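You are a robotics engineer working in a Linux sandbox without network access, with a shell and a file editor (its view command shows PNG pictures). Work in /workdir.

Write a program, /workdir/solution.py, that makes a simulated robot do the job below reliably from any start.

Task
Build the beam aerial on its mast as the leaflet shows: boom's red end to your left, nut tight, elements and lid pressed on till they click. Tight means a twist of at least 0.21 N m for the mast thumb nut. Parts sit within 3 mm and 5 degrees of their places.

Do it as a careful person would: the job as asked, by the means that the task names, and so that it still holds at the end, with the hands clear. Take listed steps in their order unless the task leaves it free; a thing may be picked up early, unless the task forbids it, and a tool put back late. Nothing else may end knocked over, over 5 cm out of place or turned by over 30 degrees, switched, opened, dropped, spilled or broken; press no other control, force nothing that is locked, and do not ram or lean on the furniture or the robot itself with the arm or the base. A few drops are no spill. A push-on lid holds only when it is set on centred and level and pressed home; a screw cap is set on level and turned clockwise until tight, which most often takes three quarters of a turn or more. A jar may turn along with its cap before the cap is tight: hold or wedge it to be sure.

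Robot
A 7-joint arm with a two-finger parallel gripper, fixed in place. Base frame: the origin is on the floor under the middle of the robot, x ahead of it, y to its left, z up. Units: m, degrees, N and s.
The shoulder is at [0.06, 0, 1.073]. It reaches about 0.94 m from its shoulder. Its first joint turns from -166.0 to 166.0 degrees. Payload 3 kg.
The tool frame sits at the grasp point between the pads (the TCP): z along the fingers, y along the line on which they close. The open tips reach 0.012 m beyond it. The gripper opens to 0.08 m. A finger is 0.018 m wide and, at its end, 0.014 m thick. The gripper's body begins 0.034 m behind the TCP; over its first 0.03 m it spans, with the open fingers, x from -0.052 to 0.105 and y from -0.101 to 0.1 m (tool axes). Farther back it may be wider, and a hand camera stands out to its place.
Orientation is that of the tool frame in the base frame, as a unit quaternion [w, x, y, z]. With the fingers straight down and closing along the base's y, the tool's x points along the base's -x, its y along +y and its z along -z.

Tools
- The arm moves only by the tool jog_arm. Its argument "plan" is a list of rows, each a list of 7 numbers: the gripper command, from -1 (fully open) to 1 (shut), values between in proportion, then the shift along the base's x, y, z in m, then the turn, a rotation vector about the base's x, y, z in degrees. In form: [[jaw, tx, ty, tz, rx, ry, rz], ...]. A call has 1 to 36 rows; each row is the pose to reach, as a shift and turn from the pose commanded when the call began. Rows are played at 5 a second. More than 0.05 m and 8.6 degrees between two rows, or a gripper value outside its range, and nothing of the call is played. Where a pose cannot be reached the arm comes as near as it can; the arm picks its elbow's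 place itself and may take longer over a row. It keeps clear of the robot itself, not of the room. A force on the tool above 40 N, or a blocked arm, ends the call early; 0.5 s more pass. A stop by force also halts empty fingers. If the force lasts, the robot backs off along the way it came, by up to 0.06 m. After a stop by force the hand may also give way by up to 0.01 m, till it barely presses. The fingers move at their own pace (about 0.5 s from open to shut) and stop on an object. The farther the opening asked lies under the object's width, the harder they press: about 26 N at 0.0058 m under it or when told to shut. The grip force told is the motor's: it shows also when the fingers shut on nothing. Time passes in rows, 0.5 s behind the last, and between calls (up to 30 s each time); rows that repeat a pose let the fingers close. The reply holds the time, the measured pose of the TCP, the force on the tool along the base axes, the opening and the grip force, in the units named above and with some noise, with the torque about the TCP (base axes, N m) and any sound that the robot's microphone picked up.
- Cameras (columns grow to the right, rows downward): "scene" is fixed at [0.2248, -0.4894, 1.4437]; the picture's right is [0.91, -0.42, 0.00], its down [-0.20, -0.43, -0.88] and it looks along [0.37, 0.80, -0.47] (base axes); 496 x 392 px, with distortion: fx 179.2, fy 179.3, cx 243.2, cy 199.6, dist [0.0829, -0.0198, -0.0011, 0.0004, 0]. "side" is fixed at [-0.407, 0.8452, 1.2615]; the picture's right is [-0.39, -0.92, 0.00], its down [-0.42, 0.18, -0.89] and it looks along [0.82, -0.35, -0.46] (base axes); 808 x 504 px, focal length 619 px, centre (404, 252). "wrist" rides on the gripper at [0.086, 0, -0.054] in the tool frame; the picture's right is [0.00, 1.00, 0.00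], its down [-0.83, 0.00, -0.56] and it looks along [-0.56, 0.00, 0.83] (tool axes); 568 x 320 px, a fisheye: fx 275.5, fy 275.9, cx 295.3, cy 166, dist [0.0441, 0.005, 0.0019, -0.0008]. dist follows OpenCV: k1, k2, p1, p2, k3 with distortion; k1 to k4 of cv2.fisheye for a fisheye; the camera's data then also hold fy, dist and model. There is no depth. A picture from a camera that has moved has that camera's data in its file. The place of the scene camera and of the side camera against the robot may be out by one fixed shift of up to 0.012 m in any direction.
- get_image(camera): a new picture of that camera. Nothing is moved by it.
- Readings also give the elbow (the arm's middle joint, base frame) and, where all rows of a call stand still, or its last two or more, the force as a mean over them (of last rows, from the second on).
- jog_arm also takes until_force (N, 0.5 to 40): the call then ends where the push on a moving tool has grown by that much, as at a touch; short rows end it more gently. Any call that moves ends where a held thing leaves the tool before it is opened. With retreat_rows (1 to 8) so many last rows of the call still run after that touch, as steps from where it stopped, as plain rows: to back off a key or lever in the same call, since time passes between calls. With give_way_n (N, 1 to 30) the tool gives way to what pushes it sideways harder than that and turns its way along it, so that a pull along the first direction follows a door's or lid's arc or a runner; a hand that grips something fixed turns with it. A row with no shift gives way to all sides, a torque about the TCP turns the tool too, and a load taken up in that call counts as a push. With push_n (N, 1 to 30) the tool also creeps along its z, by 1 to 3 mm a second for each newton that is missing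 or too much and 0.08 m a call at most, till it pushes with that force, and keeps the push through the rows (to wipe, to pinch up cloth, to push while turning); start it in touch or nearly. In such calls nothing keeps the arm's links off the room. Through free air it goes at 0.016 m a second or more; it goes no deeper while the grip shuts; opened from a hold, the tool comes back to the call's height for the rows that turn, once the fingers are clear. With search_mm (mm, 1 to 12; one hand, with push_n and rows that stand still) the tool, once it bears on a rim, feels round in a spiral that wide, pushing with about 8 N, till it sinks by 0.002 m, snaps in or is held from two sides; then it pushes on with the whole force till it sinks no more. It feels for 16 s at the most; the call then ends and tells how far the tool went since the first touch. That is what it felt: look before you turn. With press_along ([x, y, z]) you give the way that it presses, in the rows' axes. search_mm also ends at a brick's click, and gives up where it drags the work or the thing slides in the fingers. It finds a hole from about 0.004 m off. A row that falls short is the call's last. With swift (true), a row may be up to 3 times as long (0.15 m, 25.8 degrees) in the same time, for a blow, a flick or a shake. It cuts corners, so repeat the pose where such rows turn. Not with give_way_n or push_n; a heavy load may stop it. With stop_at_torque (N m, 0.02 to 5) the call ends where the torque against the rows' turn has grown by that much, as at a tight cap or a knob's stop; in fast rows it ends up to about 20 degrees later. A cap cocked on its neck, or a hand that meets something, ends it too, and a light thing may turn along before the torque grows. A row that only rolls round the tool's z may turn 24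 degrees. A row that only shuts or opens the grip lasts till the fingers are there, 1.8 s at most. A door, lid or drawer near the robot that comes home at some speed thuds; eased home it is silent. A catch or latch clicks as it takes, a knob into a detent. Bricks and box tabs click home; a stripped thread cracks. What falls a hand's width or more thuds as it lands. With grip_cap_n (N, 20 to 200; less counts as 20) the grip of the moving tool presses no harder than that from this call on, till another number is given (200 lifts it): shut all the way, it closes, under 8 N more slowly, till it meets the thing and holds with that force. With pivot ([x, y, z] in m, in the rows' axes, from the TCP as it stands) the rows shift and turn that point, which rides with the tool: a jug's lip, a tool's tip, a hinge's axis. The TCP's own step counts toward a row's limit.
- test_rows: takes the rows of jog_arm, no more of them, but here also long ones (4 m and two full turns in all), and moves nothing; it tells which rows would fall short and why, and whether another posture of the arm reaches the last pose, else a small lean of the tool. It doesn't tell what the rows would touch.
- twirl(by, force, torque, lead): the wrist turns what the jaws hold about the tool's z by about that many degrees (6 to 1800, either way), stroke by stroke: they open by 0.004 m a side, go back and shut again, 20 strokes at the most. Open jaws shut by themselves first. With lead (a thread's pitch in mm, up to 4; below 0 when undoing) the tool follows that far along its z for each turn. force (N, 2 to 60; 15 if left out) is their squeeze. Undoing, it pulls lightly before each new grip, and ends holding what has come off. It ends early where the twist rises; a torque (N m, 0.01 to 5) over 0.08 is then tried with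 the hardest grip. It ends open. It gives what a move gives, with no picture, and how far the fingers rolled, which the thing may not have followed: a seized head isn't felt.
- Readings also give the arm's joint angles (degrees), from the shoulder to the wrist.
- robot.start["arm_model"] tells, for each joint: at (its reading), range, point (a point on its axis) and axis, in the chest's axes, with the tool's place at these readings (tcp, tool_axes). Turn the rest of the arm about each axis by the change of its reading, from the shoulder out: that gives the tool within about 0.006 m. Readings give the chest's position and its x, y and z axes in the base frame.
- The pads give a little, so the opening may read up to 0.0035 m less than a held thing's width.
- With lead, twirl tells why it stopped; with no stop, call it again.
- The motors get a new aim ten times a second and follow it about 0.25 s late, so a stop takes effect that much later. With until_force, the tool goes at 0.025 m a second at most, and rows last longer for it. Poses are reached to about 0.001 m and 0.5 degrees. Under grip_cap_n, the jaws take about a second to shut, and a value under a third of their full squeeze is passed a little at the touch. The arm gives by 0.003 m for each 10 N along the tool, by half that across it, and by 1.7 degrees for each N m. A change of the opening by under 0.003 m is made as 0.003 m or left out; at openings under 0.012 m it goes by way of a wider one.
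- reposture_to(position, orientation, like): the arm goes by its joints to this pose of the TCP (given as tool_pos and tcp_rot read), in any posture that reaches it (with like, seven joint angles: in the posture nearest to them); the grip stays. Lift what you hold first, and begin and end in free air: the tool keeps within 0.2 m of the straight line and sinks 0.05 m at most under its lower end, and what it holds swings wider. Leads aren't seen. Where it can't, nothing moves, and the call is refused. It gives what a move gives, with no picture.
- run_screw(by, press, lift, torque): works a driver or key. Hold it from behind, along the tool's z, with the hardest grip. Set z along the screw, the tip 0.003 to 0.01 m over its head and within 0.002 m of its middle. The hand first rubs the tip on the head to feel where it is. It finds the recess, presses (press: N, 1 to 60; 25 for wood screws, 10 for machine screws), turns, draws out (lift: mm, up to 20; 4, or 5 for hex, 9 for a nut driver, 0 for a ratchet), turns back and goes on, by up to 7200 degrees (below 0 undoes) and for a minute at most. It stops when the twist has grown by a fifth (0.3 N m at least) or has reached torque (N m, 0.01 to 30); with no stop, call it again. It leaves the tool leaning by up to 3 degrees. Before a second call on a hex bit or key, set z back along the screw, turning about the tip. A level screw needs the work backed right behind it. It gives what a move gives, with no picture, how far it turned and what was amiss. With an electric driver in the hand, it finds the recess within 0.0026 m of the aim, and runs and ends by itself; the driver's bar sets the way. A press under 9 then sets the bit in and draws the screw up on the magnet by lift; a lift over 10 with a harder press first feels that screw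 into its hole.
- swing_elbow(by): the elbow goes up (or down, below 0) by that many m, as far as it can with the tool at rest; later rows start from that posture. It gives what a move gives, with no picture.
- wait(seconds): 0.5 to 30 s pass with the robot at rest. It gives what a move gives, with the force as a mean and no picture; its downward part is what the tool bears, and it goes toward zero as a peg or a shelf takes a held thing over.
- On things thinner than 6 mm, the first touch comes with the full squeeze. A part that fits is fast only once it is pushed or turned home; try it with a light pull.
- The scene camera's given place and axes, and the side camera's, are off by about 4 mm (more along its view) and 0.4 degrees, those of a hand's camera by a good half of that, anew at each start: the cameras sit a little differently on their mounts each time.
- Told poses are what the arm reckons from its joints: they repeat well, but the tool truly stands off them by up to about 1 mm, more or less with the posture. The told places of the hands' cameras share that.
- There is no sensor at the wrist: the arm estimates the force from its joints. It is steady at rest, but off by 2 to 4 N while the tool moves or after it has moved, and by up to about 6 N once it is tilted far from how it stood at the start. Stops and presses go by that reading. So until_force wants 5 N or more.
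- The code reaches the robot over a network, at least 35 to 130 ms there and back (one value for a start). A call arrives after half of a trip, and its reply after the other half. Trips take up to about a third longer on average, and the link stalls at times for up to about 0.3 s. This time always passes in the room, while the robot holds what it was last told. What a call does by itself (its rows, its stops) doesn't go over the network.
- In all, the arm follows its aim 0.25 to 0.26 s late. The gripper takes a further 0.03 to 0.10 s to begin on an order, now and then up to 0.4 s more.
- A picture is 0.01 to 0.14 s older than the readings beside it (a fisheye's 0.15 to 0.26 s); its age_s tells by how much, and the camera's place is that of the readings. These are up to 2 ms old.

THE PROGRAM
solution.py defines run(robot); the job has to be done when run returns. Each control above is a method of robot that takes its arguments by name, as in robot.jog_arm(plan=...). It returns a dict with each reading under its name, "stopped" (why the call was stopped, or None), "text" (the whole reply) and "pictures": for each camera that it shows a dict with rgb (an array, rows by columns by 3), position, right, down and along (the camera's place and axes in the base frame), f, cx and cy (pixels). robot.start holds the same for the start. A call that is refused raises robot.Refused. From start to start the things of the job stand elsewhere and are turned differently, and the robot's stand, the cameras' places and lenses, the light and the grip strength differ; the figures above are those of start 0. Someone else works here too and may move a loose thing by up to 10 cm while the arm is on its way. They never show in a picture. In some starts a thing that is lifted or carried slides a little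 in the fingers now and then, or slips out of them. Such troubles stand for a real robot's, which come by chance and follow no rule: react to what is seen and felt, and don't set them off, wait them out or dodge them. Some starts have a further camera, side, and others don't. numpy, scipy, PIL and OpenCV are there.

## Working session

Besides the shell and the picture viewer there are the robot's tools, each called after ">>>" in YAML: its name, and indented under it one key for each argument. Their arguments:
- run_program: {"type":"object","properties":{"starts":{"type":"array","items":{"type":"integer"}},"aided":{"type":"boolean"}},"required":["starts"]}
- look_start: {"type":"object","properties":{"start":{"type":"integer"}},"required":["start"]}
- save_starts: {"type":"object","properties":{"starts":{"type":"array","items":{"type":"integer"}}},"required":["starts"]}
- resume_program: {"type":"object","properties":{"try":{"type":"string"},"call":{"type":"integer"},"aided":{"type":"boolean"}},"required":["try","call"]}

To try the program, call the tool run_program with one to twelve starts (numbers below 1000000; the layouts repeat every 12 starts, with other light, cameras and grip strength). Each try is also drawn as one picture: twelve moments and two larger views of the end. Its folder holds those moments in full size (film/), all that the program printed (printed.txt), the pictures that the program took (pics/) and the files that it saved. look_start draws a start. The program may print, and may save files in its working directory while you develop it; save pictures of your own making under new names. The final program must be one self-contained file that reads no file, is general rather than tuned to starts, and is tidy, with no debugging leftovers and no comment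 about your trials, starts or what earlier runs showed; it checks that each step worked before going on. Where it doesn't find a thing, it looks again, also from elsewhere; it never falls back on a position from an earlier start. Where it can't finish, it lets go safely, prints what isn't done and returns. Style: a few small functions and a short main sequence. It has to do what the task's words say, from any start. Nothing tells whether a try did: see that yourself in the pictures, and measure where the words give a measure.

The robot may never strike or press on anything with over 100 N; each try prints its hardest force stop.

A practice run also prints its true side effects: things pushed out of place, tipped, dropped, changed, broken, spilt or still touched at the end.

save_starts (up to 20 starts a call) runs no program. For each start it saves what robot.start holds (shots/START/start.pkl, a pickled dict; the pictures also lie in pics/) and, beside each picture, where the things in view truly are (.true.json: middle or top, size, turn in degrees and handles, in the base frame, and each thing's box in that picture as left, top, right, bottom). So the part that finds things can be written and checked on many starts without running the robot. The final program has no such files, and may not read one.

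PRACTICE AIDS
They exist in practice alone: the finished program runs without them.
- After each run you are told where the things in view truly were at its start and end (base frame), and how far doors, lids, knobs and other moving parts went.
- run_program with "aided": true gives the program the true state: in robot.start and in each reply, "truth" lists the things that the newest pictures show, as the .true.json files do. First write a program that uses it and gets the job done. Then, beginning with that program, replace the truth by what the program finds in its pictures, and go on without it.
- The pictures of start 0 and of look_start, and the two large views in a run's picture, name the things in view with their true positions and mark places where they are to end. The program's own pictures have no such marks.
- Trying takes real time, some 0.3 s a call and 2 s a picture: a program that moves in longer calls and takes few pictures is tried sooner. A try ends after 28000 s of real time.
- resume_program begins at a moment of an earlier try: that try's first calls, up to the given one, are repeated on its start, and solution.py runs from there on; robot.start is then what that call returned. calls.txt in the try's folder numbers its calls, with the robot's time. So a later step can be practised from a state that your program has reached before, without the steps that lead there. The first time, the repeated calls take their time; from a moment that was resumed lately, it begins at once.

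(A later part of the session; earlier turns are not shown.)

```bash
cd /workdir && cat src/10_geometry.py src/20_pictures.py src/30_models.py
```

```text
"""Build the beam aerial on its mast: boom, thumb nut, eight elements, dipole lid.

Every thing is a small model of boxes and cylinders. The models are fitted to the
edges in the hand camera's pictures, and the same models serve to plan grips and
moves that keep clear of everything else.
"""
import collections
import contextlib
import functools
import itertools
from dataclasses import dataclass

import cv2
import numpy as np
from scipy import ndimage
from scipy.spatial import cKDTree
from scipy.spatial.transform import Rotation

MM = 0.001
TABLE = 0.74
UP = np.array([0.0, 0.0, 1.0])


class Trouble(Exception):
    """A step did not go as planned."""


# ---------------------------------------------------------------- poses

def pose(place=(0, 0, 0), axes=np.eye(3)):
    result = np.eye(4)
    result[:3, :3], result[:3, 3] = axes, place
    return result


def shift(x=0.0, y=0.0, z=0.0):
    return pose((x, y, z))


def turn(axis, degrees):
    i, j = {'x': (1, 2), 'y': (2, 0), 'z': (0, 1)}[axis]
    result = np.eye(4)
    result[i, i] = result[j, j] = np.cos(np.radians(degrees))
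    result[j, i] = np.sin(np.radians(degrees))
    result[i, j] = -result[j, i]
    return result


def inverse(frame):
    return pose(-frame[:3, 3] @ frame[:3, :3], frame[:3, :3].T)


def apply(frame, points):
    return np.asarray(points) @ frame[:3, :3].T + frame[:3, 3]


def twist(step):
    """The pose for a shift and a rotation vector (radians)."""
    return pose(step[:3], Rotation.from_rotvec(step[3:]).as_matrix())


def unit(vectors):
    return vectors / (np.linalg.norm(vectors, axis=-1, keepdims=True) + 1e-12)


def wrap(degrees):
    return (degrees + 180) % 360 - 180


def heading(vector):
    return np.degrees(np.arctan2(vector[1], vector[0]))


def gap(a, b):
    """Distance (m) and angle (degrees) between two poses."""
    cosine = (np.trace(a[:3, :3].T @ b[:3, :3]) - 1) / 2
    return np.linalg.norm(a[:3, 3] - b[:3, 3]), np.degrees(np.arccos(np.clip(cosine, -1, 1)))


# ---------------------------------------------------------------- shapes

@dataclass
class Solid:
    """A box, or a cylinder along its own z. Unless drawn, its edges are not looked for."""
    is_round: bool
    frame: np.ndarray
    half: np.ndarray
    paint: str
    drawn: bool = True


def box(x, y, z, paint, frame=np.eye(4), drawn=True):
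    """A box from its extents in mm; a single number stands for plus and minus that much."""
    ends = np.array([(-e, e) if np.isscalar(e) else sorted(e) for e in (x, y, z)]) * MM
    return Solid(False, frame @ pose(ends.mean(1)), (ends[:, 1] - ends[:, 0]) / 2, paint, drawn)


def bar(start, end, radius, paint, drawn=True):
    """A cylinder between two points, in mm."""
    start, end = np.array(start) * MM, np.array(end) * MM
    z = unit(end - start)
    x = unit(np.cross(z, np.eye(3)[np.argmin(abs(z))]))
    half = np.array([radius * MM, radius * MM, np.linalg.norm(end - start) / 2])
    return Solid(True, pose((start + end) / 2, np.array([x, np.cross(z, x), z]).T), half, paint, drawn)


def post(radius, low, high, paint, x=0, y=0, drawn=True):
    return bar((x, y, low), (x, y, high), radius, paint, drawn)


def spread(half, step):
    """Evenly spaced numbers within plus and minus half, ends included."""
    return np.linspace(-half, half, int(np.ceil(2 * half / step)) + 1)


def scattered(points, count):
    """So many of the points, as far apart as they can be."""
    chosen, distances = [0], np.inf
    while len(chosen) < count:
        distances = np.minimum(distances, np.linalg.norm(points - points[chosen[-1]], axis=1))
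        chosen.append(distances.argmax())
    return points[chosen]


class Shape:
    def __init__(self, solids, step=2 * MM):
        self.solids, self.step = solids, step
        self.is_round = np.array([s.is_round for s in solids])
        self.axes = np.array([s.frame[:3, :3] for s in solids])
        self.centres = np.array([s.frame[:3, 3] for s in solids])
        self.half = np.array([s.half for s in solids])
        self.patches = [apply(s.frame, self._skin(s, 2 * step)) for s in solids]
        self.skin = np.vstack(self.patches)
        self.middle, self.extent = (self.skin.min(0) + self.skin.max(0)) / 2, np.ptp(self.skin, axis=0) / 2
        self.radius = np.linalg.norm(self.skin - self.middle, axis=1).max()
        edges = [(apply(s.frame, at), *(v @ s.frame[:3, :3].T for v in vectors), np.full(len(at), i))
                 for i, s in enumerate(solids) if s.drawn for at, *vectors in self._edges(s, step)]
        self.edges = [np.concatenate(column) for column in zip(*edges)]

    @staticmethod
    def _skin(solid, step):
        """Points on the surface."""
        x, y, z = (spread(h, step) for h in solid.half)
        grid = np.stack(np.meshgrid(x, y, z), -1).reshape(-1, 3)
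        grid = grid[(abs(grid) > solid.half - 1e-9).any(1)]
        if solid.is_round:
            grid[:, :2] = unit(grid[:, :2]) * abs(grid[:, :2]).max(1, keepdims=True)
        return grid

    @staticmethod
    def _edges(solid, step):
        """Points on the sharp edges, with the edge's direction and the normals of its two faces."""
        eye = np.eye(3)
        if solid.is_round:
            angles = np.linspace(0, 2 * np.pi, max(8, int(2 * np.pi * solid.half[0] / step)), endpoint=False)
            out = np.stack([np.cos(angles), np.sin(angles), 0 * angles], 1)
            for side in (-1, 1):
                cap = 0 * out + side * eye[2]
                yield out * solid.half[0] + cap * solid.half[2], np.cross(eye[2], out), cap, out
            return
        for k, a, b in itertools.product(range(3), (-1, 1), (-1, 1)):
            along = spread(solid.half[k], step)
            along = (along[1:, None] + along[:-1, None]) / 2 * eye[k]
            first, second = 0 * along + a * eye[k - 1], 0 * along + b * eye[k - 2]
            yield along + (first + second) * solid.half, 0 * along + eye[k], first, second

    def local(self, points):
        return np.matmul(points[None] - self.centres[:, None], self.axes)

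    def distance(self, points):
        """Signed distance of each point from the shape."""
        local = self.local(points)
        local[self.is_round, :, 0] = np.hypot(local[self.is_round, :, 0], local[self.is_round, :, 1])
        local[self.is_round, :, 1] = 0
        over = abs(local) - self.half[:, None]
        return (np.linalg.norm(np.maximum(over, 0), axis=2) + np.minimum(over.max(2), 0)).min(0)

    def nearest(self, points, most=20 * MM):
        """The distance to the nearest of the points, up to so much."""
        return self.distance(points[(abs(points - self.middle) < self.extent + most).all(1)]).min(initial=most)

    def hides(self, eye, points, grow):
        """Whether the shape, grown by that much, stands between the eye and each point."""
        start = self.local(eye[None])
        ray = self.local(points) - start + 1e-12
        half = np.maximum(self.half + grow, 1e-5)[:, None]
        one, other = (-half - start) / ray, (half - start) / ray
        enter, leave = np.minimum(one, other).max(2), np.maximum(one, other).min(2)
        a, b = (ray[..., :2] ** 2).sum(2), (ray[..., :2] * start[..., :2]).sum(2)
        square = b * b - a * ((start[..., :2] ** 2).sum(2) - half[..., 0] ** 2)
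        root = np.sqrt(np.maximum(square, 0))
        enter = np.where(self.is_round[:, None], np.maximum(enter, (-b - root) / a), enter)
        leave = np.where(self.is_round[:, None], np.minimum(leave, (-b + root) / a), leave)
        return (np.maximum(enter, 0) < np.minimum(leave, 1)).any(0)

    def outline(self, eye):
        """The edges seen from the eye: points, directions, outward normals, solids, and whether each is a crease."""
        at, along, first, second, owner = self.edges
        faces = [((eye - at) * normal).sum(1) > 0 for normal in (first, second)]
        rows = [(at, along, first + second, owner, faces[0] & faces[1], faces[0] | faces[1])]
        for i in np.flatnonzero([s.is_round and s.drawn for s in self.solids]):
            radius, _, half = self.half[i]
            seen_from = (eye - self.centres[i]) @ self.axes[i]
            reach = np.hypot(*seen_from[:2])
            z = spread(half, self.step)
            z = (z[1:, None] + z[:-1, None]) / 2 * self.axes[i][:, 2]
            for side in (-1, 1) if reach > radius else ():
                angle = np.arctan2(seen_from[1], seen_from[0]) + side * np.arccos(radius / reach)
                out = self.axes[i] @ (np.cos(angle), np.sin(angle), 0)
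                rows.append((self.centres[i] + z + radius * out, 0 * z + self.axes[i][:, 2], 0 * z + out,
                             np.full(len(z), i), np.zeros(len(z), bool), np.ones(len(z), bool)))
        *columns, facing = (np.concatenate(column) for column in zip(*rows))
        columns = [column[facing] for column in columns]
        free = ~self.hides(eye, columns[0] + 0.1 * MM * columns[2], -0.02 * MM)
        return [column[free] for column in columns]


# ---------------------------------------------------------------- pictures

# Each colour as log(red/green), log(blue/green) and the mean logarithm, then how far each of them may stray.
PAINTS = {'black': (-0.07, 0.0, 3.6, 0.12, 0.15, 0.75), 'metal': (-0.04, -0.01, 5.3, 0.09, 0.1, 0.75),
          'paper': (-0.03, -0.06, 5.2, 0.07, 0.07, 0.7), 'white': (-0.06, -0.04, 5.2, 0.08, 0.09, 0.75),
          'grey': (-0.11, 0.04, 4.8, 0.07, 0.08, 0.6), 'red': (0.9, -0.1, 4.3, 0.42, 0.25, 1.3),
          'orange': (0.49, -0.68, 4.3, 0.18, 0.35, 1.3), 'yellow': (0.08, -1.2, 4.5, 0.14, 0.42, 1.3),
          'green': (-0.67, -0.58, 4.1, 0.34, 0.22, 1.3), 'blue': (-0.44, 0.6, 4.4, 0.26, 0.2, 1.3),
          'purple': (0.3, 0.6, 4.4, 0.16, 0.34, 1.3), 'brass': (0.09, -0.62, 4.7, 0.14, 0.27, 1.0),
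          'green mat': (-0.41, -0.15, 4.8, 0.13, 0.11, 0.9), 'tan mat': (0.04, -0.21, 4.9, 0.11, 0.1, 0.9),
          'blue mat': (-0.38, 0.27, 4.8, 0.13, 0.13, 0.9)}
MATS = {'green mat': -0.53, 'tan mat': 0.0, 'blue mat': 0.53}
MAT_WIDTH, BENCH_FRONT = 0.53, -0.31


def likeness(tones, paint):
    """From 0 to 1, how much these tones look like the paint."""
    colour, stray = np.array(PAINTS[paint], np.float32).reshape(2, 3)
    return 1 / (1 + (((tones - colour) / stray) ** 2).sum(-1) ** 3)


class View:
    """One picture with its camera; a hand camera's comes with its mount and with the fingers that stand in it."""

    def __init__(self, picture, mount=np.eye(4), cast=0.0, blockers=()):
        self.told = pose(picture['position'], np.array([picture[k] for k in ('right', 'down', 'along')]).T)
        self.frame, self.blockers, self.likes = self.told @ mount, blockers, {}
        self.focal = np.array([picture['f'], picture.get('fy', picture['f'])])
        self.centre = np.array([picture['cx'], picture['cy']])
        self.is_fisheye = picture.get('model') == 'fisheye'
        self.bend = np.array(picture.get('dist', (0, 0)))[:4 if self.is_fisheye else 2]
        self.rgb = picture['rgb'].astype(np.float32)
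        logs = np.log(cv2.GaussianBlur(self.rgb, (0, 0), 0.7) + 8)
        self.tones = np.dstack([logs[..., 0] - logs[..., 1], logs[..., 2] - logs[..., 1], logs.mean(2)]) - np.float32(cast)
        pixels = np.dstack(np.meshgrid(*map(np.arange, self.rgb.shape[1::-1])))
        self.open = self.inside(pixels, 2).astype(np.float32) * (1 - self.cover(blockers, 15))

    @property
    def eye(self):
        return self.frame[:3, 3]

    def edges(self):
        """For each of eight slants, how clear an edge runs that way at each pixel."""
        dx, dy = (cv2.Sobel(self.rgb, -1, *order) / (self.rgb.mean(2, keepdims=True) + 40) for order in ((1, 0), (0, 1)))
        steps = (np.linalg.norm(dy * np.cos(a) - dx * np.sin(a), axis=2) for a in np.arange(8) * np.pi / 8)
        return [cv2.GaussianBlur(np.float32(step - 0.2).clip(0, 1), (0, 0), 1.2) for step in steps]

    def project(self, points):
        local = (points - self.eye) @ self.frame[:3, :3]
        aside = np.linalg.norm(local[..., :2], axis=-1, keepdims=True) + 1e-12
        angle = np.arctan2(aside, local[..., 2:])
        radius = angle if self.is_fisheye else np.tan(np.minimum(angle, 1.1))
        bent = radius * (1 + sum(k * radius ** (2 * i + 2) for i, k in enumerate(self.bend)))
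        return local[..., :2] / aside * bent * self.focal + self.centre

    def inside(self, pixels, border=6):
        size = np.array(self.rgb.shape[1::-1])
        in_circle = np.linalg.norm(pixels - self.centre, axis=-1) < 1.1 * self.focal[0]
        return ((pixels >= border) & (pixels < size - border)).all(-1) & (in_circle | (not self.is_fisheye))

    def like(self, paint):
        if paint not in self.likes:
            self.likes[paint] = likeness(self.tones, paint)
        return self.likes[paint]

    def cover(self, items, margin):
        """1 where these shapes stand in the picture, widened by the margin (pixels); else 0."""
        mask = np.zeros(self.rgb.shape[:2], np.uint8)
        for shape, frame in items:
            for patch in shape.patches:
                cv2.fillConvexPoly(mask, cv2.convexHull(self.project(apply(frame, patch)).round().astype(np.int32)), 1)
        return cv2.dilate(mask, np.ones((2 * margin + 1,) * 2, np.uint8))


def sample(image, pixels):
    """The image's values at a table of pixels (rows by columns by 2)."""
    return cv2.remap(image, pixels.astype(np.float32), None, cv2.INTER_LINEAR, borderMode=cv2.BORDER_REPLICATE)


def grid(xs, ys, z):
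    x, y = np.meshgrid(xs, ys)
    return np.stack([x, y, 0 * x + z], -1)


def locate_bench(views):
    """The bench's frame from its three mats: x to the right, y to the back, origin amid the tan mat.

    Also tells how clearly the worst of the three showed, from 0 to 1.
    """
    cell, count = 0.01, 261
    span = (np.arange(count) - count // 2) * cell
    points = grid(span, span, TABLE)
    maps, weights = 0.0, 1e-3
    for view in views:
        pixels = view.project(points)
        tones = sample(view.tones, pixels)
        weight = view.inside(pixels)[..., None] * view.focal[0] / 200 / ((points - view.eye) ** 2).sum(2, keepdims=True)
        like = np.dstack([np.exp(-((tones[..., :2] - PAINTS[mat][:2]) ** 2).sum(2) / 0.03) for mat in MATS])
        maps, weights = maps + weight * like * (tones[..., 2:] > 4.4), weights + weight
    maps = (maps / weights).astype(np.float32)
    best = (-np.inf,)
    for yaw in range(-180, 180, 2):
        level = grid(span, span, 0)
        turned = sample(maps, apply(turn('z', yaw), level)[..., :2] / cell + count // 2)
        strips = cv2.blur(turned, (round(MAT_WIDTH / cell), 25))

        def strip(mat, x, y):
            return np.roll(strips[..., mat], (-round(y / cell), -round(x / cell)), (0, 1))

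        own = [strip(i, x, BENCH_FRONT + 0.125) for i, x in enumerate(MATS.values())]
        beyond = [strip(i, x, BENCH_FRONT - 0.125) for i, x in enumerate(MATS.values())]
        score = sum(own) + own[1] - sum(beyond)
        spot = np.unravel_index(score.argmax(), score.shape)
        if score[spot] > best[0]:
            best = score[spot], turn('z', yaw) @ shift(*level[spot][:2], TABLE), min(o[spot] for o in own)
    return best[1:]


# ---------------------------------------------------------------- models (mm)

SIDES = (-1, 1)


def legs(length, paint):
    return [box(length, (s * 7.9, s * 12.3), (0, 11.2), paint) for s in SIDES]


def element_shape(paint, length):
    """A saddle that straddles the boom (which runs along x), with its rod and its peg."""
    rod = bar((0, -length / 2, 18.8), (0, length / 2, 18.8), 1.8, 'brass')
    return Shape([box(9.8, 12.3, (11.2, 24.4), paint), *legs(9.8, paint), rod, post(2.2, 3, 11.3, None, drawn=False)])


def dipole_shape():
    bend = [(9 * np.cos(a), 48.7 + 9 * np.sin(a)) for a in np.linspace(0, np.pi, 5)]
    solids = [box(15.8, 18.9, (11.2, 24.9), 'black'), box(13, 16.1, (24.9, 31.4), 'black'), *legs(15.8, 'black')]
    for s in SIDES:
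        solids += [post(1.9, 31.4, 33.6, None, y=8 * s), bar((9 * s, -48.7, 18.7), (9 * s, 48.7, 18.7), 1.8, 'brass')]
        solids += [bar((a[0], s * a[1], 18.7), (b[0], s * b[1], 18.7), 1.8, 'brass', drawn=False)
                   for a, b in zip(bend, bend[1:])]
    return Shape(solids)


def mast_shape():
    walls = [box(16, (s * 8.5, s * 13), (59.3, 71), 'black') for s in SIDES]
    return Shape([post(36, 0, 5.2, 'black'), post(9.8, 5.2, 51, None), box(16, 13, (51, 59.3), 'black'),
                  *walls, post(2.7, 59.3, 85.8, None)])


@functools.cache
def finger_shape(face):
    """In the tool frame, with the pads that many mm from the middle."""
    pads = [box(9, (s * face, s * (face + 14)), (-8, 12), None) for s in SIDES]
    return Shape(pads + [box(10, (s * (face + 3), s * (face + out)), span, None)
                         for s in SIDES for out, span in ((19, (-14, -7)), (26, (-34, -14)))], step=10 * MM)


def fingers(opening):
    return finger_shape(round(opening / 2 / MM, 1))


PALM = Shape([box(24, 102, (-46, -34), None), box(32, 102, (-130, -46), None), box((-52, -29), 17, (-84, -44), None),
              box((0, 70), (-95, 0), (-155, -110), None), post(48, -270, -105, None),
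              box(15, 14, 12, None, shift(0.0915, 0, -0.066) @ turn('y', -34)), bar((85, 0, -72), (30, 0, -93), 8, None)],
             step=15 * MM)
HOLES = {'white': -178, 'black': -132, 'red': -86, 'orange': -42, 'yellow': 42, 'green': 88, 'blue': 134, 'purple': 180}
ROD_LENGTHS = {'white': 124, 'red': 106, 'orange': 103, 'yellow': 100, 'green': 97, 'blue': 94, 'purple': 91}


def boom_shape():
    """x runs from the red end through the hole for the mast's stud."""
    holes = [post(3.3 if x == 0 else 2.6, -0.01, 14.71, None, x=x) for x in (0, *HOLES.values())]
    return Shape([box((-194, 194.3), 7.6, (0, 14.7), 'metal'), box((-203.8, -194), 7.7, (0, 14.7), 'red'), *holes])


def nut_shape():
    return Shape([post(13.6, 3.7, 13.7, 'black'), post(7.8, 0, 3.7, 'black'), post(3.3, -0.01, 13.71, None)])


def lid_shape():
    return Shape([box(15.8, 18.8, (0, 12.6), 'grey'), box(13.7, 16.7, (-0.01, 1), None)])


def leaflet_shape():
    """The sheet leans back on its stand; seen from the front, the strip behind its foot has the colour of paper."""
    return Shape([box(210, (0, 2), (0, 297), None, turn('x', -28)), box(205, (3, 40), (0, 1), 'paper', drawn=False),
                  box(190, (40, 170), (0, 1), None, drawn=False)], step=5 * MM)


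def colour_probes(shape, rest, count=18):
    """For each paint: points within the resting shape, which must show it, and points beside it, which must not."""
    rng, probes = np.random.default_rng(0), {}
    for paint in dict.fromkeys(s.paint for s in shape.solids if s.paint):
        within = np.vstack([apply(s.frame, rng.uniform(-1, 1, (int(1e5 * np.prod(np.sort(s.half)[1:]) ** 0.75), 3))
                                  * np.maximum(s.half * (0.8 if s.is_round else 1) - 2 * MM, 0))
                            for s in shape.solids if s.paint == paint])
        if paint == 'brass':
            within = within[Shape([s for s in shape.solids if s.paint != paint]).distance(within) > 5 * MM]
        within = apply(rest, rng.permutation(within)[:300])
        beside = np.tile(within, (8, 1)) + rng.normal(0, 16 * MM, (8 * len(within), 3)) * (1, 1, 0)
        beside = beside[abs(shape.distance(apply(inverse(rest), beside)) - 7 * MM) < 3 * MM]
        probes[paint] = scattered(within, count), scattered(beside, count)
    return probes


class Thing:
    """A model, the ways it can lie on the table, its seat on its host, and its pose (None while it is not found).

    Tries are the tool's poses with which the hand has gone for it so far.
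    """

    def __init__(self, name, shape, rolls=(), symmetry=180, host=None, seat=(0, 0, 0), sink=0):
        self.name, self.shape, self.symmetry = name, shape, symmetry
        self.host, self.offset, self.sink = host, pose(np.array(seat) * MM), sink * MM
        turns = [np.eye(4)] + [turn(*roll) for roll in rolls]
        self.rests = [shift(z=-apply(t, shape.skin)[:, 2].min()) @ t for t in turns]
        self.probes = [colour_probes(shape, rest) for rest in self.rests]
        self.pose, self.is_loose = None, host is not None
        self.times_moved, self.tries = 0, []

    @property
    def seat(self):
        """Where it will be, or is, in the aerial."""
        return self.host.seat @ self.offset if self.is_loose else self.pose

    @property
    def rest(self):
        """The number of the way it lies."""
        return int(np.argmax([rest[2, :3] @ self.pose[2, :3] for rest in self.rests]))


def make_things():
    """All that has a model; the parts stand in the leaflet's order."""
    tumbles = ('y', 90), ('y', 180)
    mast = Thing('mast', mast_shape())
    boom = Thing('boom', boom_shape(), [('x', 90)], 360, mast, (0, 0, 59.7))
    nut = Thing('nut', nut_shape(), tumbles, 0, boom, (0, 0, 15), sink=1)
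    models = {paint: (element_shape(paint, length), tumbles) for paint, length in ROD_LENGTHS.items()}
    models['black'] = dipole_shape(), (('y', 90), ('y', 115), ('y', 169))
    elements = {paint: Thing(paint, *models[paint], 180, boom, (x, 0, 4.3), sink=11) for paint, x in HOLES.items()}
    lid = Thing('lid', lid_shape(), [*tumbles, ('x', 90)], 180, elements['black'], (0, 0, 25.5))
    things = mast, Thing('leaflet', leaflet_shape(), symmetry=360), boom, nut, *elements.values(), lid
    return {thing.name: thing for thing in things}
```

```bash
cd /workdir && cat src/40_fit.py src/45_find.py src/50_arm.py
```

```text
# ---------------------------------------------------------------- fitting models to edges

FLAT = np.array([20 * MM, 20 * MM, 1e-6, 1e-6, 1e-6, 0.3])


def seen_outline(view, shape, frame, blockers):
    """The shape's outline in its own frame, as far as the view shows it."""
    outline = shape.outline(apply(inverse(frame), view.eye))
    points = apply(frame, outline[0])
    shown = view.inside(view.project(points))
    for other, where in (*blockers, *view.blockers):
        if shown.any() and not (other is shape):
            back = inverse(where)
            shown[shown] = ~other.hides(apply(back, view.eye), apply(back, points[shown]), 0)
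    return [column[shown] for column in outline]


def match_edges(view, frame, outline, reach):
    """For each outline point: its place, how its pixel follows it, the way to the picture's edge, and a weight."""
    at, along, out, _, crease = outline
    points = apply(frame, at)
    pixels = view.project(points)
    slopes = np.stack([view.project(points + 1e-5 * axis) - pixels for axis in np.eye(3)], 2) / 1e-5
    tangent = unit(np.einsum('nij,nj->ni', slopes, along @ frame[:3, :3].T))
    normal = tangent[:, ::-1] * (1, -1)
    steps = np.arange(-reach - 1.5, reach + 1.6, 0.5)
    line = pixels[:, None] + steps[:, None] * normal[:, None]
    profile = sum(sample(view.rgb, line + k * tangent[:, None]) for k in (-1, 0, 1)) / 3
    contrast = np.linalg.norm(profile[:, 4:] - profile[:, :-4], axis=2) / (profile[:, 2:-2].mean(2) + 40)
    peak, steps = contrast[:, 1:-1], steps[3:-3]
    merit = np.minimum(peak, 0.3 + 0.1 * peak) * (peak >= contrast[:, 2:]) * (peak > contrast[:, :-2])
    best = np.arange(len(at)), (merit * np.exp(-1.4 * (steps / reach) ** 2)).argmax(1)
    light = profile ** 2.2
    rise = np.log(np.linalg.norm(light[:, 4:] - light[:, :-4], axis=2) + 1)
    before, middle, after = (rise[best[0], best[1] + k] for k in range(3))
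    fine = np.clip((after - before) / np.maximum(2 * middle - before - after, 0.02) / 4, -0.9, 0.9)
    weight = np.clip((peak[best] - 0.05) / 0.25, 0, 1) * (merit[best] > 0) * np.where(crease, 0.4, 1)
    return points, np.einsum('ni,nij->nj', normal, slopes), steps[best[1]] + fine, weight


def normal_equations(view, frame, outline, reach):
    """For a step of the thing (about its origin, base axes) and one of the camera (its own axes)."""
    points, slopes, offsets, weights = match_edges(view, frame, outline, reach)
    axes = view.frame[:3, :3]
    rows = np.hstack([slopes, np.cross(points - frame[:3, 3], slopes),
                      -slopes @ axes, -np.cross(points - view.eye, slopes) @ axes, offsets[:, None]])
    return rows.T @ (rows * (weights / (1 + (offsets / (0.35 * reach)) ** 2))[:, None])


def nudged(frame, step):
    return pose(frame[:3, 3] + step[:3], twist(step)[:3, :3] @ frame[:3, :3])


def fit(shape, frame, views, blockers=(), freedom=FLAT, axes=np.eye(3), reach=6):
    """The pose that lays the shape's outline on the pictures' edges; freedom (in those axes) holds it near the given one."""
    total, both = np.zeros(6), np.kron(np.eye(2), axes)
    stiffness = both @ np.diag(4 / np.square(freedom)) @ both.T
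    for i, reach in enumerate(np.round(2 * np.geomspace(reach, 1.5, 8)) / 2):
        now = nudged(frame, total)
        if i % 4 == 0:
            outlines = [(view, seen_outline(view, shape, now, blockers)) for view in views]
        sums = sum((normal_equations(view, now, o, reach) for view, o in outlines if len(o[0])), np.zeros((13, 13)))
        total += np.linalg.solve(sums[:6, :6] + stiffness, sums[:6, 12] - stiffness @ total)
    return nudged(frame, total)


def scan(shape, frame, view, blockers, axes):
    """The two poses nearby that meet most edges: shifted along the first two axes, turned about the third."""
    at, along, *_ = seen_outline(view, shape, frame, blockers)
    if not len(at):
        return []
    points, middle = apply(frame, at), apply(frame, shape.middle)
    tangent = view.project(apply(frame, at + 1e-4 * along)) - view.project(points)
    slants = np.round(np.arctan2(tangent[:, 1], tangent[:, 0]) * 8 / np.pi).astype(int) % 8
    shifts, found = grid(*[spread(12 * MM, 1.5 * MM)] * 2, 0).reshape(-1, 3) @ axes.T, []
    for angle in spread(min(0.2, 12 * MM / shape.radius), 2 * MM / shape.radius):
        turned = pose(middle) @ twist(np.r_[0, 0, 0, angle * axes[:, 2]]) @ pose(-middle)
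        pixels = view.project(apply(turned, points) + shifts[:, None])
        scores = sum(sample(view.edges[slant], pixels[:, slants == slant]).sum(1) for slant in set(slants))
        found.append((scores.max(), pose(shifts[scores.argmax()]) @ turned @ frame))
    return [start for _, start in sorted(found, key=lambda start: -start[0])[:2]]


def calibrate(things, views):
    """The hand camera's true place against the told one, from the same things seen from many places."""
    mount = inverse(views[0].told) @ views[0].frame
    blockers = [(thing.shape, thing.pose) for thing in things]
    outlines = [[seen_outline(view, thing.shape, thing.pose, blockers) for view in views] for thing in things]
    for reach in (5, 4, 3, 3, 2, 2, 1.5, 1.5):
        size = 6 * len(things) + 7
        sums = np.diag(np.r_[np.tile(1 / FLAT ** 2, len(things)), [1e5] * 3, [1e4] * 3, 0])
        for i, thing in enumerate(things):
            own = np.ix_(*[np.r_[6 * i:6 * i + 6, size - 7:size]] * 2)
            for view, outline in zip(views, outlines[i]):
                sums[own] += normal_equations(view, thing.pose, outline, reach) if len(outline[0]) else 0
        *steps, camera = np.linalg.solve(sums[:-1, :-1], sums[:-1, -1]).reshape(-1, 6)
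        mount = mount @ twist(camera)
        for thing, step in zip(things, steps):
            thing.pose = nudged(thing.pose, step)
        for view in views:
            view.frame = view.told @ mount
    return mount


# ---------------------------------------------------------------- finding things

CELL = 3 * MM


def edge_support(shape, frame, views, blockers=()):
    """The share of the outline that lies on edges in the pictures, and how many points of it they show."""
    hits = count = 0.0
    for view in views:
        outline = seen_outline(view, shape, frame, blockers)
        if len(outline[0]):
            _, _, offsets, weights = match_edges(view, frame, outline, 3)
            hits += (weights * np.exp(-offsets ** 2 / 1.5)).sum()
            count += np.where(outline[4], 0.4, 1).sum()
    return hits / max(count, 1), count


class ColourField:
    """How much each cell above a part of the bench looks like a paint, in the views where no known thing hides it."""

    def __init__(self, views, frame, half_x, half_y, known):
        self.views, self.frame, self.pixels, self.layers = views, frame, {}, {}
        self.open = [view.open * (1 - view.cover(known, 1)) for view in views]
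        self.xs, self.ys = (CELL * np.arange(-(h // CELL), h // CELL + 1) for h in (half_x, half_y))
        self.pad = 80

    def layer(self, paint, level):
        if level not in self.pixels:
            points = apply(self.frame, grid(self.xs, self.ys, level * CELL))
            self.pixels[level] = [view.project(points).astype(np.float32) for view in self.views]
        if (paint, level) not in self.layers:
            weights = [sample(mask, pixels) for mask, pixels in zip(self.open, self.pixels[level])]
            likes = [sample(view.like(paint), pixels) for view, pixels in zip(self.views, self.pixels[level])]
            mean = sum(w * like for w, like in zip(weights, likes)) / (sum(weights) + 0.2)
            self.layers[paint, level] = np.pad(mean, self.pad)
        return self.layers[paint, level]

    def mean(self, paint, points):
        """For each cell, the mean over the points, taken as offsets from it."""
        total = np.zeros((len(self.ys), len(self.xs)), np.float32)
        for x, y, level in (points / CELL).round().astype(int):
            total += self.layer(paint, level)[self.pad + y:, self.pad + x:][:len(self.ys), :len(self.xs)]
        return total / len(points)

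    def match(self, probes, yaw):
        """For each cell, how well the colours suit a thing that lies there with that yaw."""
        first, *more = (self.mean(paint, apply(turn('z', yaw), within)) - self.mean(paint, apply(turn('z', yaw), beside))
                        for paint, (within, beside) in probes.items())
        return first * (0.6 + 0.5 * more[0]) if more else first

    def guesses(self, thing, rest, probes):
        """Poses of the thing lying that way, with their scores: the four likeliest places, each with its likely yaws."""
        period = max(1, thing.symmetry) if abs(rest[2, 2]) > 0.99 else 360
        yaws = np.arange(0, period, np.degrees(1.5 * CELL / thing.shape.radius))
        scores = np.array([self.match(probes, yaw) for yaw in yaws])
        for _ in range(4):
            peak, (_, row, column) = scores.max(), np.unravel_index(scores.argmax(), scores.shape)
            rows, columns = (slice(max(0, i - 10), i + 11) for i in (row, column))
            near = scores[:, rows, columns]
            while near.max() > max(0.12, 0.8 * peak):
                i, y, x = np.unravel_index(near.argmax(), near.shape)
                yield near.max(), self.frame @ shift(self.xs[columns][x], self.ys[rows][y]) @ turn('z', yaws[i]) @ rest
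                near[abs((yaws - yaws[i] + period / 2) % period - period / 2) < 50] = 0
            near[:] = 0


Reading = collections.namedtuple('Reading', 'merit evidence score middle frame')


def find(thing, field, others):
    """The thing's best pose in the field, with a merit from 0 to 1. Rival readings of one place get a second fit."""
    def read(score, start):
        frame = fit(thing.shape, start, field.views, others, reach=24 if thing.name == 'leaflet' else 6)
        middle = apply(frame, thing.shape.middle)
        is_free = all(shape.distance(apply(inverse(where), middle[None]))[0] > 5 * MM for shape, where in others)
        share, count = edge_support(thing.shape, frame, field.views, others)
        share *= is_free * (1 if frame[2, 2] > 0.9 else 0.95) * count / (count + 20)
        return Reading(share * min(1, 0.4 + score), (share - 0.4) * count, score, middle, frame)

    guesses = [guess for way in zip(thing.rests, thing.probes) for guess in field.guesses(thing, *way)]
    if not guesses:
        return 0.0, None
    least = 0.55 * max(score for score, _ in guesses)
    readings = [read(score, start) for score, start in guesses if score > least]
    best = max(readings, key=lambda r: r.merit)
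    rivals = [r for r in readings if np.linalg.norm(r.middle - best.middle) < 0.02]
    rivals += [read(r.score, pose((best.middle - r.middle) * (1, 1, 0)) @ r.frame) for r in rivals if r is not best]
    merit = max(r.merit for r in rivals)
    return merit, max((r for r in rivals if r.merit >= 0.8 * merit), key=lambda r: r.evidence).frame


def survey_heights(views, bench, items):
    """Points on all that stands about and has no model: whatever space no view has looked through to a bare mat."""
    step, top = 5 * MM, 0.11
    xs, ys = np.arange(-0.56, 0.56, step), np.arange(BENCH_FRONT - 0.2, 0.45, step)
    floor = grid(xs, ys, 0)
    levels = np.arange(0, top, step)
    free = np.zeros((len(levels), *floor.shape[:2]), bool)
    for view in views:
        pixels = view.project(apply(bench, floor))
        known = sample(view.cover(items, 5).astype(np.float32), pixels) > 0.5
        bare = sum(sample(view.like(mat), pixels) * (abs(xs - x) < MAT_WIDTH / 2 + 0.04) for mat, x in MATS.items()) > 0.3
        clear = (bare | known | (floor[..., 1] < BENCH_FRONT + 0.03)) & (sample(view.open, pixels) > 0.5)
        clear = cv2.morphologyEx(clear.astype(np.uint8), cv2.MORPH_OPEN, np.ones((3, 3), np.uint8))
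        eye = apply(inverse(bench), view.eye)
        for i, z in enumerate(levels[levels < eye[2] - 0.05]):
            through = eye[:2] + (floor[..., :2] - eye[:2]) * eye[2] / (eye[2] - z)
            free[i] |= cv2.remap(clear, ((through - (xs[0], ys[0])) / step).astype(np.float32), None, cv2.INTER_NEAREST) > 0
    solid = ~np.logical_or.accumulate(free) & (floor[..., 1] > BENCH_FRONT + 0.03)
    solid &= cv2.morphologyEx(solid[0].astype(np.uint8), cv2.MORPH_OPEN, np.ones((2, 2), np.uint8)) > 0
    solid = ndimage.binary_dilation(solid & (abs(xs) < 0.5) & (floor[..., 1] < 0.25), np.ones((1, 3, 3)))[1::2, ::2, ::2]
    level, row, column = 2 * np.array(np.nonzero(solid & ~ndimage.binary_erosion(solid)))
    return apply(bench, np.c_[xs[column], ys[row], levels[level] + 2 * step])


# ---------------------------------------------------------------- the arm

SHOULDER = np.array([0.06, 0.0, 1.073])
UPPER_ARM, FOREARM, FOREARM_DIP = 0.3266, 0.3928, np.radians(12.1)
DOWN = pose(axes=np.diag([-1.0, 1.0, -1.0]))
CAMERA = shift(0.086, 0, -0.054) @ turn('y', -34.2)
STILL = (0,) * 6


def attitude(yaw, tilt):
    """The tool with its camera looking along that heading; a tilt above 0 raises the camera."""
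    return turn('z', yaw) @ DOWN @ turn('y', tilt)


def posture(tool):
    """With the elbow up: the wrist's place, the last joint's angle, and the slack (below 0: out of reach)."""
    x, y, z, place = tool[:3].T
    flange = place - 0.2069 * z - SHOULDER
    crank = unit(flange * (1, 1, 0))
    for _ in range(4):
        span = flange - 0.088 * crank
        reach, ahead = np.linalg.norm(span), unit(span * (1, 1, 0))
        corner = np.arccos(min(1, (FOREARM ** 2 + reach ** 2 - UPPER_ARM ** 2) / (2 * FOREARM * reach)))
        pitch = np.arcsin(span[2] / reach) - corner - FOREARM_DIP
        forearm, back = ahead * np.cos(pitch) + UP * np.sin(pitch), UP * np.cos(pitch) - ahead * np.sin(pitch)
        crank = forearm + max(0, 0.2 + back @ z) * back
        crank = unit(crank - (crank @ z) * z)
    roll = wrap(np.degrees(np.arctan2(crank @ y, -crank @ x)) + 45) - 45
    bend = np.degrees(np.arctan2(-back @ z, forearm @ z))
    sway = np.degrees(np.arcsin(abs(ahead[0] * z[1] - ahead[1] * z[0])))
    ease = np.interp(bend - 0.3 * sway, (-44, -24, -6, 32), (-1, 0, 0.1, 2))
    slack = min((0.714 - reach) / 0.045, (reach - 0.26) / 0.04, ease, (156 - abs(roll + 45)) / 20)
    return SHOULDER + span, roll, slack


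def within_reach(tool):
    """The pose, drawn in towards the shoulder as far as the arm needs."""
    inward = 0.01 * unit((SHOULDER - tool[:3, 3]) * (1, 1, 0))
    return next((p for p in (pose(i * inward) @ tool for i in range(25)) if posture(p)[2] > 0.15), tool)


def between(start, end, step, angle):
    """Poses along a straight move, turning the way round that the last joint can go."""
    (wrist_a, roll_a, _), (wrist_b, roll_b, _) = posture(start), posture(end)
    yaw = wrap(heading(wrist_b - SHOULDER) - heading(wrist_a - SHOULDER)) - (roll_b - roll_a)
    plain = heading(end[:3, 1]) - heading(start[:3, 1])
    yaw += wrap(plain - yaw)
    lean = Rotation.from_matrix((inverse(start) @ turn('z', -yaw) @ end)[:3, :3]).as_rotvec()
    way = end[:3, 3] - start[:3, 3]
    count = int(np.ceil(max(np.linalg.norm(way) / step, (abs(yaw) + np.degrees(np.linalg.norm(lean))) / angle, 1)))
    return [pose(start[:3, 3] + f * way, (turn('z', f * yaw) @ start @ twist([0, 0, 0, *(f * lean)]))[:3, :3])
            for f in np.arange(1, count + 1) / count]


class Arm:
    """The robot's controls, with the tool's last pose and the opening that the jaws are told."""

    def __init__(self, robot):
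        self.robot, self.opening, self.clicks = robot, 0.08, 0
        self.note(robot.start)

    def note(self, reply):
        self.reply, self.stopped = reply, reply.get('stopped')
        self.tool = pose(reply['tool_pos'], Rotation.from_quat(np.roll(reply['tcp_rot'], -1)).as_matrix())
        self.clicks += any(sound in reply.get('heard', '') for sound in ('snap', 'click'))

    def jog(self, *steps, **options):
        jaw = float(np.clip(1 - self.opening / 0.04, -1, 1))
        self.note(self.robot.jog_arm(plan=[[jaw, *map(float, step)] for step in steps], **options))
        if 'left the tool' in (self.stopped or ''):
            raise Trouble('the part slipped out of the fingers')

    def move(self, *goals, step=0.04, **options):
        """Go through these poses in straight lines; tells whether nothing stopped the arm."""
        path = [self.tool]
        for goal in goals:
            path += between(path[-1], goal, step, 7)
        while len(path) > 1:
            count = next((i for i, p in enumerate(path) if i > 36 or gap(p, self.tool)[1] > 150), len(path))
            self.jog(*((*(p[:3, 3] - self.tool[:3, 3]),
                        *Rotation.from_matrix(p[:3, :3] @ self.tool[:3, :3].T).as_rotvec(degrees=True))
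                       for p in path[1:count]), **options)
            if self.stopped:
                return False
            path = path[count - 1:]
        return True

    def set_jaws(self, opening):
        self.opening = opening
        self.jog(STILL, STILL)

    def settle(self):
        self.note(self.robot.wait(seconds=0.5))
```

```bash
cd /workdir && cat src/55_plan.py src/57_moves.py
```

```text
# ---------------------------------------------------------------- grips and room for the hand

PALM_MARGIN = 3 * MM
STANDOFF = 45 * MM
NUT_FALL = 11 * MM  # The nut is too flat to be turned over without letting it go from this height.
SEAT = -1


@dataclass
class Grip:
    """The tool's pose in the thing's frame, the width between the pads, and the area (mm²) that each pad bears on.

    Aim and span are pose and width before the jaws shut. They differ from the former in a rough grip,
    which may come at the thing askew, and serves only to fetch it out of a tight place.
    """
    tool: np.ndarray
    width: float
    area: float
    aim: np.ndarray
    span: float
    is_rough: bool


def lowest(tool, opening):
    """The height of the hand's lowest point; the palm counts with its margin."""
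    return min(apply(tool, fingers(opening).skin)[:, 2].min(), apply(tool, PALM.skin)[:, 2].min() - PALM_MARGIN)


def handles(thing, is_rough):
    """Where the thing is pinched, as middles and half sizes: by its body, and in a rough grip also by its far ends."""
    shape = thing.shape
    body = np.r_[shape.half[0, :2], (shape.half[0, 2] + shape.centres[0, 2]) / 2]
    if thing.name == 'boom':
        return [((s * x * MM, 0, body[2]), body) for s in SIDES for x in ((30, 90) if is_rough else (30,))]
    rods = [solid for solid in shape.solids if solid.paint == 'brass' and is_rough][:1]
    return [((0, 0, body[2]), body)] + [
        ((0, s * (rod.half[2] - 12 * MM), rod.frame[2, 3]), (abs(rod.frame[0, 3]) + rod.half[0], 1, rod.half[0]))
        for rod in rods for s in SIDES]


@functools.cache
def flanks(thing, is_rough):
    """For each way to pinch the thing: a frame amid it, the width, and maps of what the pads meet and what juts out."""
    plane = grid(*[np.arange(-29.5, 30) * MM] * 2, 0).reshape(-1, 3)[:, (0, 2, 1)]
    ways = [turn('z', a) for a in range(0, 360, 90 if thing.symmetry else 30)] + [turn('x', a) for a in (-90, 90)]
    found = []
    for way, (middle, size) in itertools.product(ways, handles(thing, is_rough)):
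        frame = pose(middle) @ way @ DOWN
        half = np.linalg.norm(frame[:3, 1] * size)
        inner, outer = (np.array([thing.shape.distance(apply(frame, plane + (0, s * (half + out), 0))) for s in SIDES])
                        for out in (-0.5 * MM, 2.5 * MM))
        if half < 30 * MM:
            found.append((frame, 2 * half, plane[inner.max(0) < 0], plane[outer.min(0) < 0.7 * MM]))
    return found


@functools.cache
def grips(thing, *rests, is_rough=False):
    """Grips that keep the hand off the table with the thing in any of these rests, or off its host in its seat."""
    floors = [shift(z=-thing.sink) if rest == SEAT else thing.rests[rest] for rest in rests]
    if thing.name == 'nut' and rests[0] > rests[-1] >= 0:
        floors[-1] = shift(z=NUT_FALL) @ floors[-1]
    is_twirled = thing.name == 'nut' and SEAT in rests
    sides = np.arange(-14, 15, 2)[:, None] * MM * (not is_twirled)
    angles = range(0, 1 if is_twirled else 360, 10 if is_rough else 5)
    found = []
    for (frame, width, face, jut), angle in itertools.product(flanks(thing, is_rough), angles):
        tools = [floor @ frame @ turn('y', angle) for floor in floors]
        if any(abs(tool[2, 1]) > 0.1 or tool[2, 2] > -0.4 for tool in tools):
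            continue
        face, jut = (apply(turn('y', -angle), points) for points in (face, jut))
        depths = np.where(abs(jut[:, 0] - sides) < 9.5 * MM, jut[:, 2] - 12.7 * MM, 0).min(1, keepdims=True, initial=0)
        for tool in tools:
            depths = np.minimum(depths, (lowest(tool, width) + sides * tool[2, 0] - 2 * MM) / -tool[2, 2])
        areas = ((abs(face[:, 0] - sides) < 9 * MM) & (abs(face[:, 2] - depths - 2 * MM) < 10 * MM)).sum(1)
        enough = np.flatnonzero(areas >= np.clip(len(face) / 4, 20, 50))
        best = enough[np.argsort(areas[enough] * (abs(sides[enough, 0]) / (60 * MM) - 1))[:1]]
        choices = itertools.product({*best, *enough[:1], *enough[-1:]}, range(-45, 46, 15)) if is_rough else zip(best, [0])
        for i, skew in choices:
            tool = frame @ turn('y', angle) @ shift(sides[i, 0], 0, depths[i, 0])
            aim = tool @ twist(np.r_[0, 0, 0, np.radians(skew) * tools[0][2, :3]])
            skin = apply(inverse(aim), thing.shape.skin)
            span = 2 * abs(skin[(abs(skin[:, 0]) < 12 * MM) & (skin[:, 2] < 14 * MM), 1]).max(initial=0) if skew else width
            if span < 60 * MM and PALM.nearest(skin) > PALM_MARGIN:
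                found.append(Grip(tool, width, areas[i] * np.cos(np.radians(skew)) ** 2, aim, max(span, width), is_rough))
    return found


class Scene:
    """What stands about, as points."""

    def __init__(self, items, clutter):
        self.points = np.vstack([clutter, *(apply(frame, shape.skin) for shape, frame in items)])

    def room(self, tool, opening, load=None):
        """How far hand, wrist and load (a shape and its pose in the tool) stay from everything."""
        wrist, local = posture(tool)[0], apply(inverse(tool), self.points)
        room = min(fingers(opening).nearest(local), PALM.nearest(local) - PALM_MARGIN, wrist[2] - TABLE - 0.08,
                   np.sqrt(((self.points - wrist) ** 2).sum(1).min(initial=1)) - 0.09)
        return min(room, load[0].nearest(apply(inverse(load[1]), local))) if load else room

    def way_out(self, tool, opening, ways, load=None):
        """The first of the ways (lists of shifts) along which the hand gets away and then up; None if there is none."""
        least = min(self.room(tool, opening, load) - 0.5 * MM, 2 * MM)
        for way in ways:
            corners = [np.zeros(3), *way, way[-1] + 0.08 * UP]
            shifts = (s for a, b in zip(corners, corners[1:]) for s in np.linspace(a, b, 2 + int(np.linalg.norm(b - a) / 0.015))[1:])
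            if all(posture(p)[2] > 0 and self.room(p, opening, load) >= least for p in (pose(s) @ tool for s in shifts)):
                return way

    def route(self, stations, opening, load):
        """Poses from station to station through free air, as low as is safe."""
        def eased(tool, height):
            low = min(lowest(tool, opening), apply(tool @ load[1], load[0].skin)[:, 2].min() if load else np.inf)
            return within_reach(shift(z=max(0, TABLE + height - low)) @ tool)

        def room(height):
            return min(self.room(tool, opening, load) for tool in paths[height][1:-1] or stations)

        line = stations[:1] + [tool for leg in zip(stations, stations[1:]) for tool in between(*leg, 0.03, 6.9)]
        paths = {height: [eased(tool, height) for tool in line] for height in (0.05, 0.08, 0.11, 0.14, 0.18, 0.24)}
        path = paths[next((height for height in paths if room(height) > 10 * MM), None) or max(paths, key=room)]
        trace('route', len(path), (path[len(path) // 2][2, 3] - TABLE), min(posture(p)[2] for p in path), min(self.room(tool, opening, load) for tool in path[1:-1] or path))
        return [path[0], *path, path[-1], stations[-1]]


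@dataclass
class Stance:
    """The hand at a thing: how wide it opens there, and its ways out, empty and loaded."""
    opening: float
    cost: float
    empty: list
    loaded: list


def stance(scene, thing, frame, grip, least, lifts):
    """The stance at the thing in that pose, with the least room asked for; None if there is none."""
    tool, span = (frame @ grip.aim, grip.span) if lifts else (frame @ grip.tool, grip.width)
    slack = posture(tool)[2]
    if slack < (0.02 if grip.is_rough and lifts else 0.1) or scene.room(tool, span + 3.6 * MM) < least:
        return None
    room, opening = max((min(play, scene.room(tool, span + 2 * play)), span + 2 * play)
                        for play in (1.8 * MM, 3 * MM, 5 * MM, 7 * MM))
    back, inward = -STANDOFF * tool[:3, 2], 0.07 * unit((SHOULDER - tool[:3, 3]) * (1, 1, 0))
    ways = [[STANDOFF * UP], [back], [2 * back]]
    ways += [[0.01 * UP, 0.01 * UP + far * apply(turn('z', yaw), inward)] for far in (1, 2) for yaw in (0, -45, 45, -90, 90)]
    empty = room >= least and scene.way_out(tool, opening, ways[1:3])
    loaded = empty and (scene.way_out(tool, grip.width, ways, (thing.shape, inverse(grip.tool))) if lifts
                        else scene.way_out(tool, grip.width, ways[:1]))
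    if loaded:
        repeats = sum(np.less(gap(tool, tried), (15 * MM, 22)).all() for tried in thing.tries) if lifts else 0
        cost = 3 * max(0, 0.6 - slack) + 3 * max(0, 1 - room / (5 * MM)) + 2 * max(0, repeats - 1)
        return Stance(opening, cost, empty, loaded)


def awkwardness(grip, *frames):
    """What speaks against a grip before anything around it is looked at: a lean, a wrist far round, little hold."""
    tools = [frame @ grip.tool for frame in frames]
    return 150 / grip.area + sum(np.arccos(-tool[2, 2].clip(-1, 1)) * 1.5 + abs(posture(tool)[1]) / 400 for tool in tools)


# ---------------------------------------------------------------- choosing the next move

OPEN_STRIP = -0.2, -0.11
LEAST_ROOM = 3 * MM, 0.5 * MM


@dataclass
class Move:
    """Take the thing with that grip and bring it to the goal, which is its seat or a place on the table."""
    thing: Thing
    grip: Grip
    goal: np.ndarray
    mounts: bool
    pick: Stance
    place: Stance


class Planner:
    def __init__(self, things, bench, clutter):
        self.things, self.bench, self.clutter = things, bench, clutter
        self.todo = [thing for thing in things.values() if thing.is_loose]

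    def scene(self, without=None, seated=(), loose=True):
        """All but one thing; some may be taken as seated already, and the loose ones may be left out."""
        return Scene([(t.shape, t.seat if t in seated else t.pose) for t in self.things.values()
                      if t is not without and (t in seated or t.pose is not None and (loose or not t.is_loose))], self.clutter)

    @staticmethod
    def picker(scene, thing, frame, least):
        """A function that gives the stance for picking the thing up with a grip, and remembers it."""
        known = {}

        def pick(grip):
            if id(grip) not in known:
                known[id(grip)] = stance(scene, thing, frame, grip, least, True)
            return known[id(grip)]
        return pick

    @staticmethod
    def transfer(scene, thing, start, pick, choices, goals, least):
        """The best move of the thing to one of the goals; None if there is none."""
        best, best_cost = None, np.inf
        options = ((awkwardness(grip, start, goal), grip, goal) for grip in choices for goal in goals)
        for cost, grip, goal in sorted(options, key=lambda option: option[0]):
            place = cost < best_cost and pick(grip) and cost + pick(grip).cost < best_cost \
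                and stance(scene, thing, goal, grip, least, False)
            if place and cost + pick(grip).cost + place.cost < best_cost:
                best, best_cost = Move(thing, grip, goal, False, pick(grip), place), cost + pick(grip).cost + place.cost
        return best

    def mounting(self, scene, thing, start, least):
        seats = [thing.seat @ turn('z', yaw) for yaw in range(0, 360, thing.symmetry or 60)]
        choices = [grip for grip in grips(thing, 0, SEAT) if grip.area > 150 or thing.name == 'nut']
        move = self.transfer(scene, thing, start, self.picker(scene, thing, start, least), choices, seats, 0.3 * MM)
        if move:
            move.mounts = True
        return move

    def spots(self, scene, thing, rest):
        """Poses on the table for the thing in that rest, the roomiest and handiest first."""
        tree, found = cKDTree(scene.points[:, :2]), []
        places = grid(np.arange(-0.3, 0.34, 0.015), np.arange(-0.27, 0, 0.015), 0).reshape(-1, 3)
        merit = -6 * np.linalg.norm(places[:, :2] - places[:, :2].clip((-0.2, OPEN_STRIP[0]), (0.24, OPEN_STRIP[1])), axis=1)
        places = apply(self.bench, places)
        far = np.linalg.norm((places - SHOULDER)[:, :2], axis=1)
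        merit -= np.linalg.norm(places - thing.pose[:3, 3], axis=1) + 8 * np.maximum(abs(far - 0.55) - 0.12, 0)
        for yaw in range(0, 360, 30):
            lying = pose(axes=self.bench[:3, :3]) @ turn('z', yaw) @ thing.rests[rest]
            footprint = places[:, None] + scattered(apply(lying, thing.shape.skin) * (1, 1, 0), 16)
            room = tree.query(footprint[..., :2], distance_upper_bound=0.04)[0].min(1).clip(0, 0.04)
            scores = np.where((room > 8 * MM) & (apply(inverse(self.bench), footprint)[..., 1].min(1) > BENCH_FRONT),
                              merit + room / 0.04, -np.inf)
            while scores.max() > -np.inf:
                i = scores.argmax()
                found.append((scores[i], pose(places[i]) @ lying))
                scores[np.linalg.norm(places - places[i], axis=1) < 0.04] = -np.inf
        return [frame for _, frame in sorted(found, key=lambda spot: -spot[0])]

    def regrip(self, thing, least, is_rough=False):
        """A move to a place on the table that suits the thing better: rolled towards upright if it can be."""
        def suits(goal, rest):
            if rest == 0:
                return self.mounting(then, thing, goal, 4 * MM)
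            return any(map(self.picker(then, thing, goal, 4 * MM), grips(thing, rest, righter if rest == thing.rest else rest)))

        righter = 1 if thing.rests[thing.rest][2, 2] < -0.1 else 0
        now, then = self.scene(thing), self.scene(thing, self.todo[:self.todo.index(thing)])
        both = Scene([], np.vstack([now.points, then.points]))
        pick = self.picker(now, thing, thing.pose, least)
        for rest in dict.fromkeys((thing.rest if is_rough else righter, thing.rest)):
            choices = [grip for grip in grips(thing, thing.rest, rest, is_rough=is_rough) if pick(grip)]
            for goal in self.spots(both, thing, rest)[:150 * (1 + thing.times_moved)] if choices else ():
                move = self.transfer(now, thing, thing.pose, pick, choices, [goal], 3 * MM)
                if move and suits(goal, rest):
                    return move

    def is_handy(self, scene, thing):
        """Whether the thing can be picked up with ease."""
        pick = self.picker(scene, thing, thing.pose, 4 * MM)
        return any(pick(grip) and pick(grip).cost < 0.8 for grip in grips(thing, thing.rest)
                   if grip.area > 70 and (thing.pose @ grip.tool)[2, 2] < -0.85)

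    def fetch(self, things):
        """A move that brings one of the things into the open, with a rough grip if no other will do."""
        for is_rough, thing, least in itertools.product((False, True), things, LEAST_ROOM):
            if move := self.regrip(thing, least, is_rough):
                return move

    def advance(self, thing):
        """A move that mounts the thing, or else makes it ready for that."""
        may_move = thing.times_moved < 10
        for least in LEAST_ROOM:
            if move := (thing.rest == 0 and self.mounting(self.scene(thing), thing, thing.pose, least)
                        or may_move and self.regrip(thing, least)):
                return move
        return may_move and self.fetch([thing])

    def next_move(self):
        """Clear away a later part that the next one would shut in, else go on with the next, else make room for that."""
        thing, *later = self.todo
        if thing.pose is None:
            raise Trouble(f'the {thing.name} part was not found')
        later = [other for other in later if other.pose is not None and other.times_moved < 4]
        after = self.scene(seated=[thing], loose=False)
        shut_in = [other for other in later if not self.is_handy(after, other)]
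        near = [other for other in later if gap(other.pose, thing.pose)[0] < 0.13 and other.times_moved < 2]
        near.sort(key=lambda other: gap(other.pose, thing.pose)[0])
        if move := self.fetch(shut_in) or self.advance(thing) or self.fetch(near):
            return move
        raise Trouble(f'the hand cannot get at the {thing.name} part')
```

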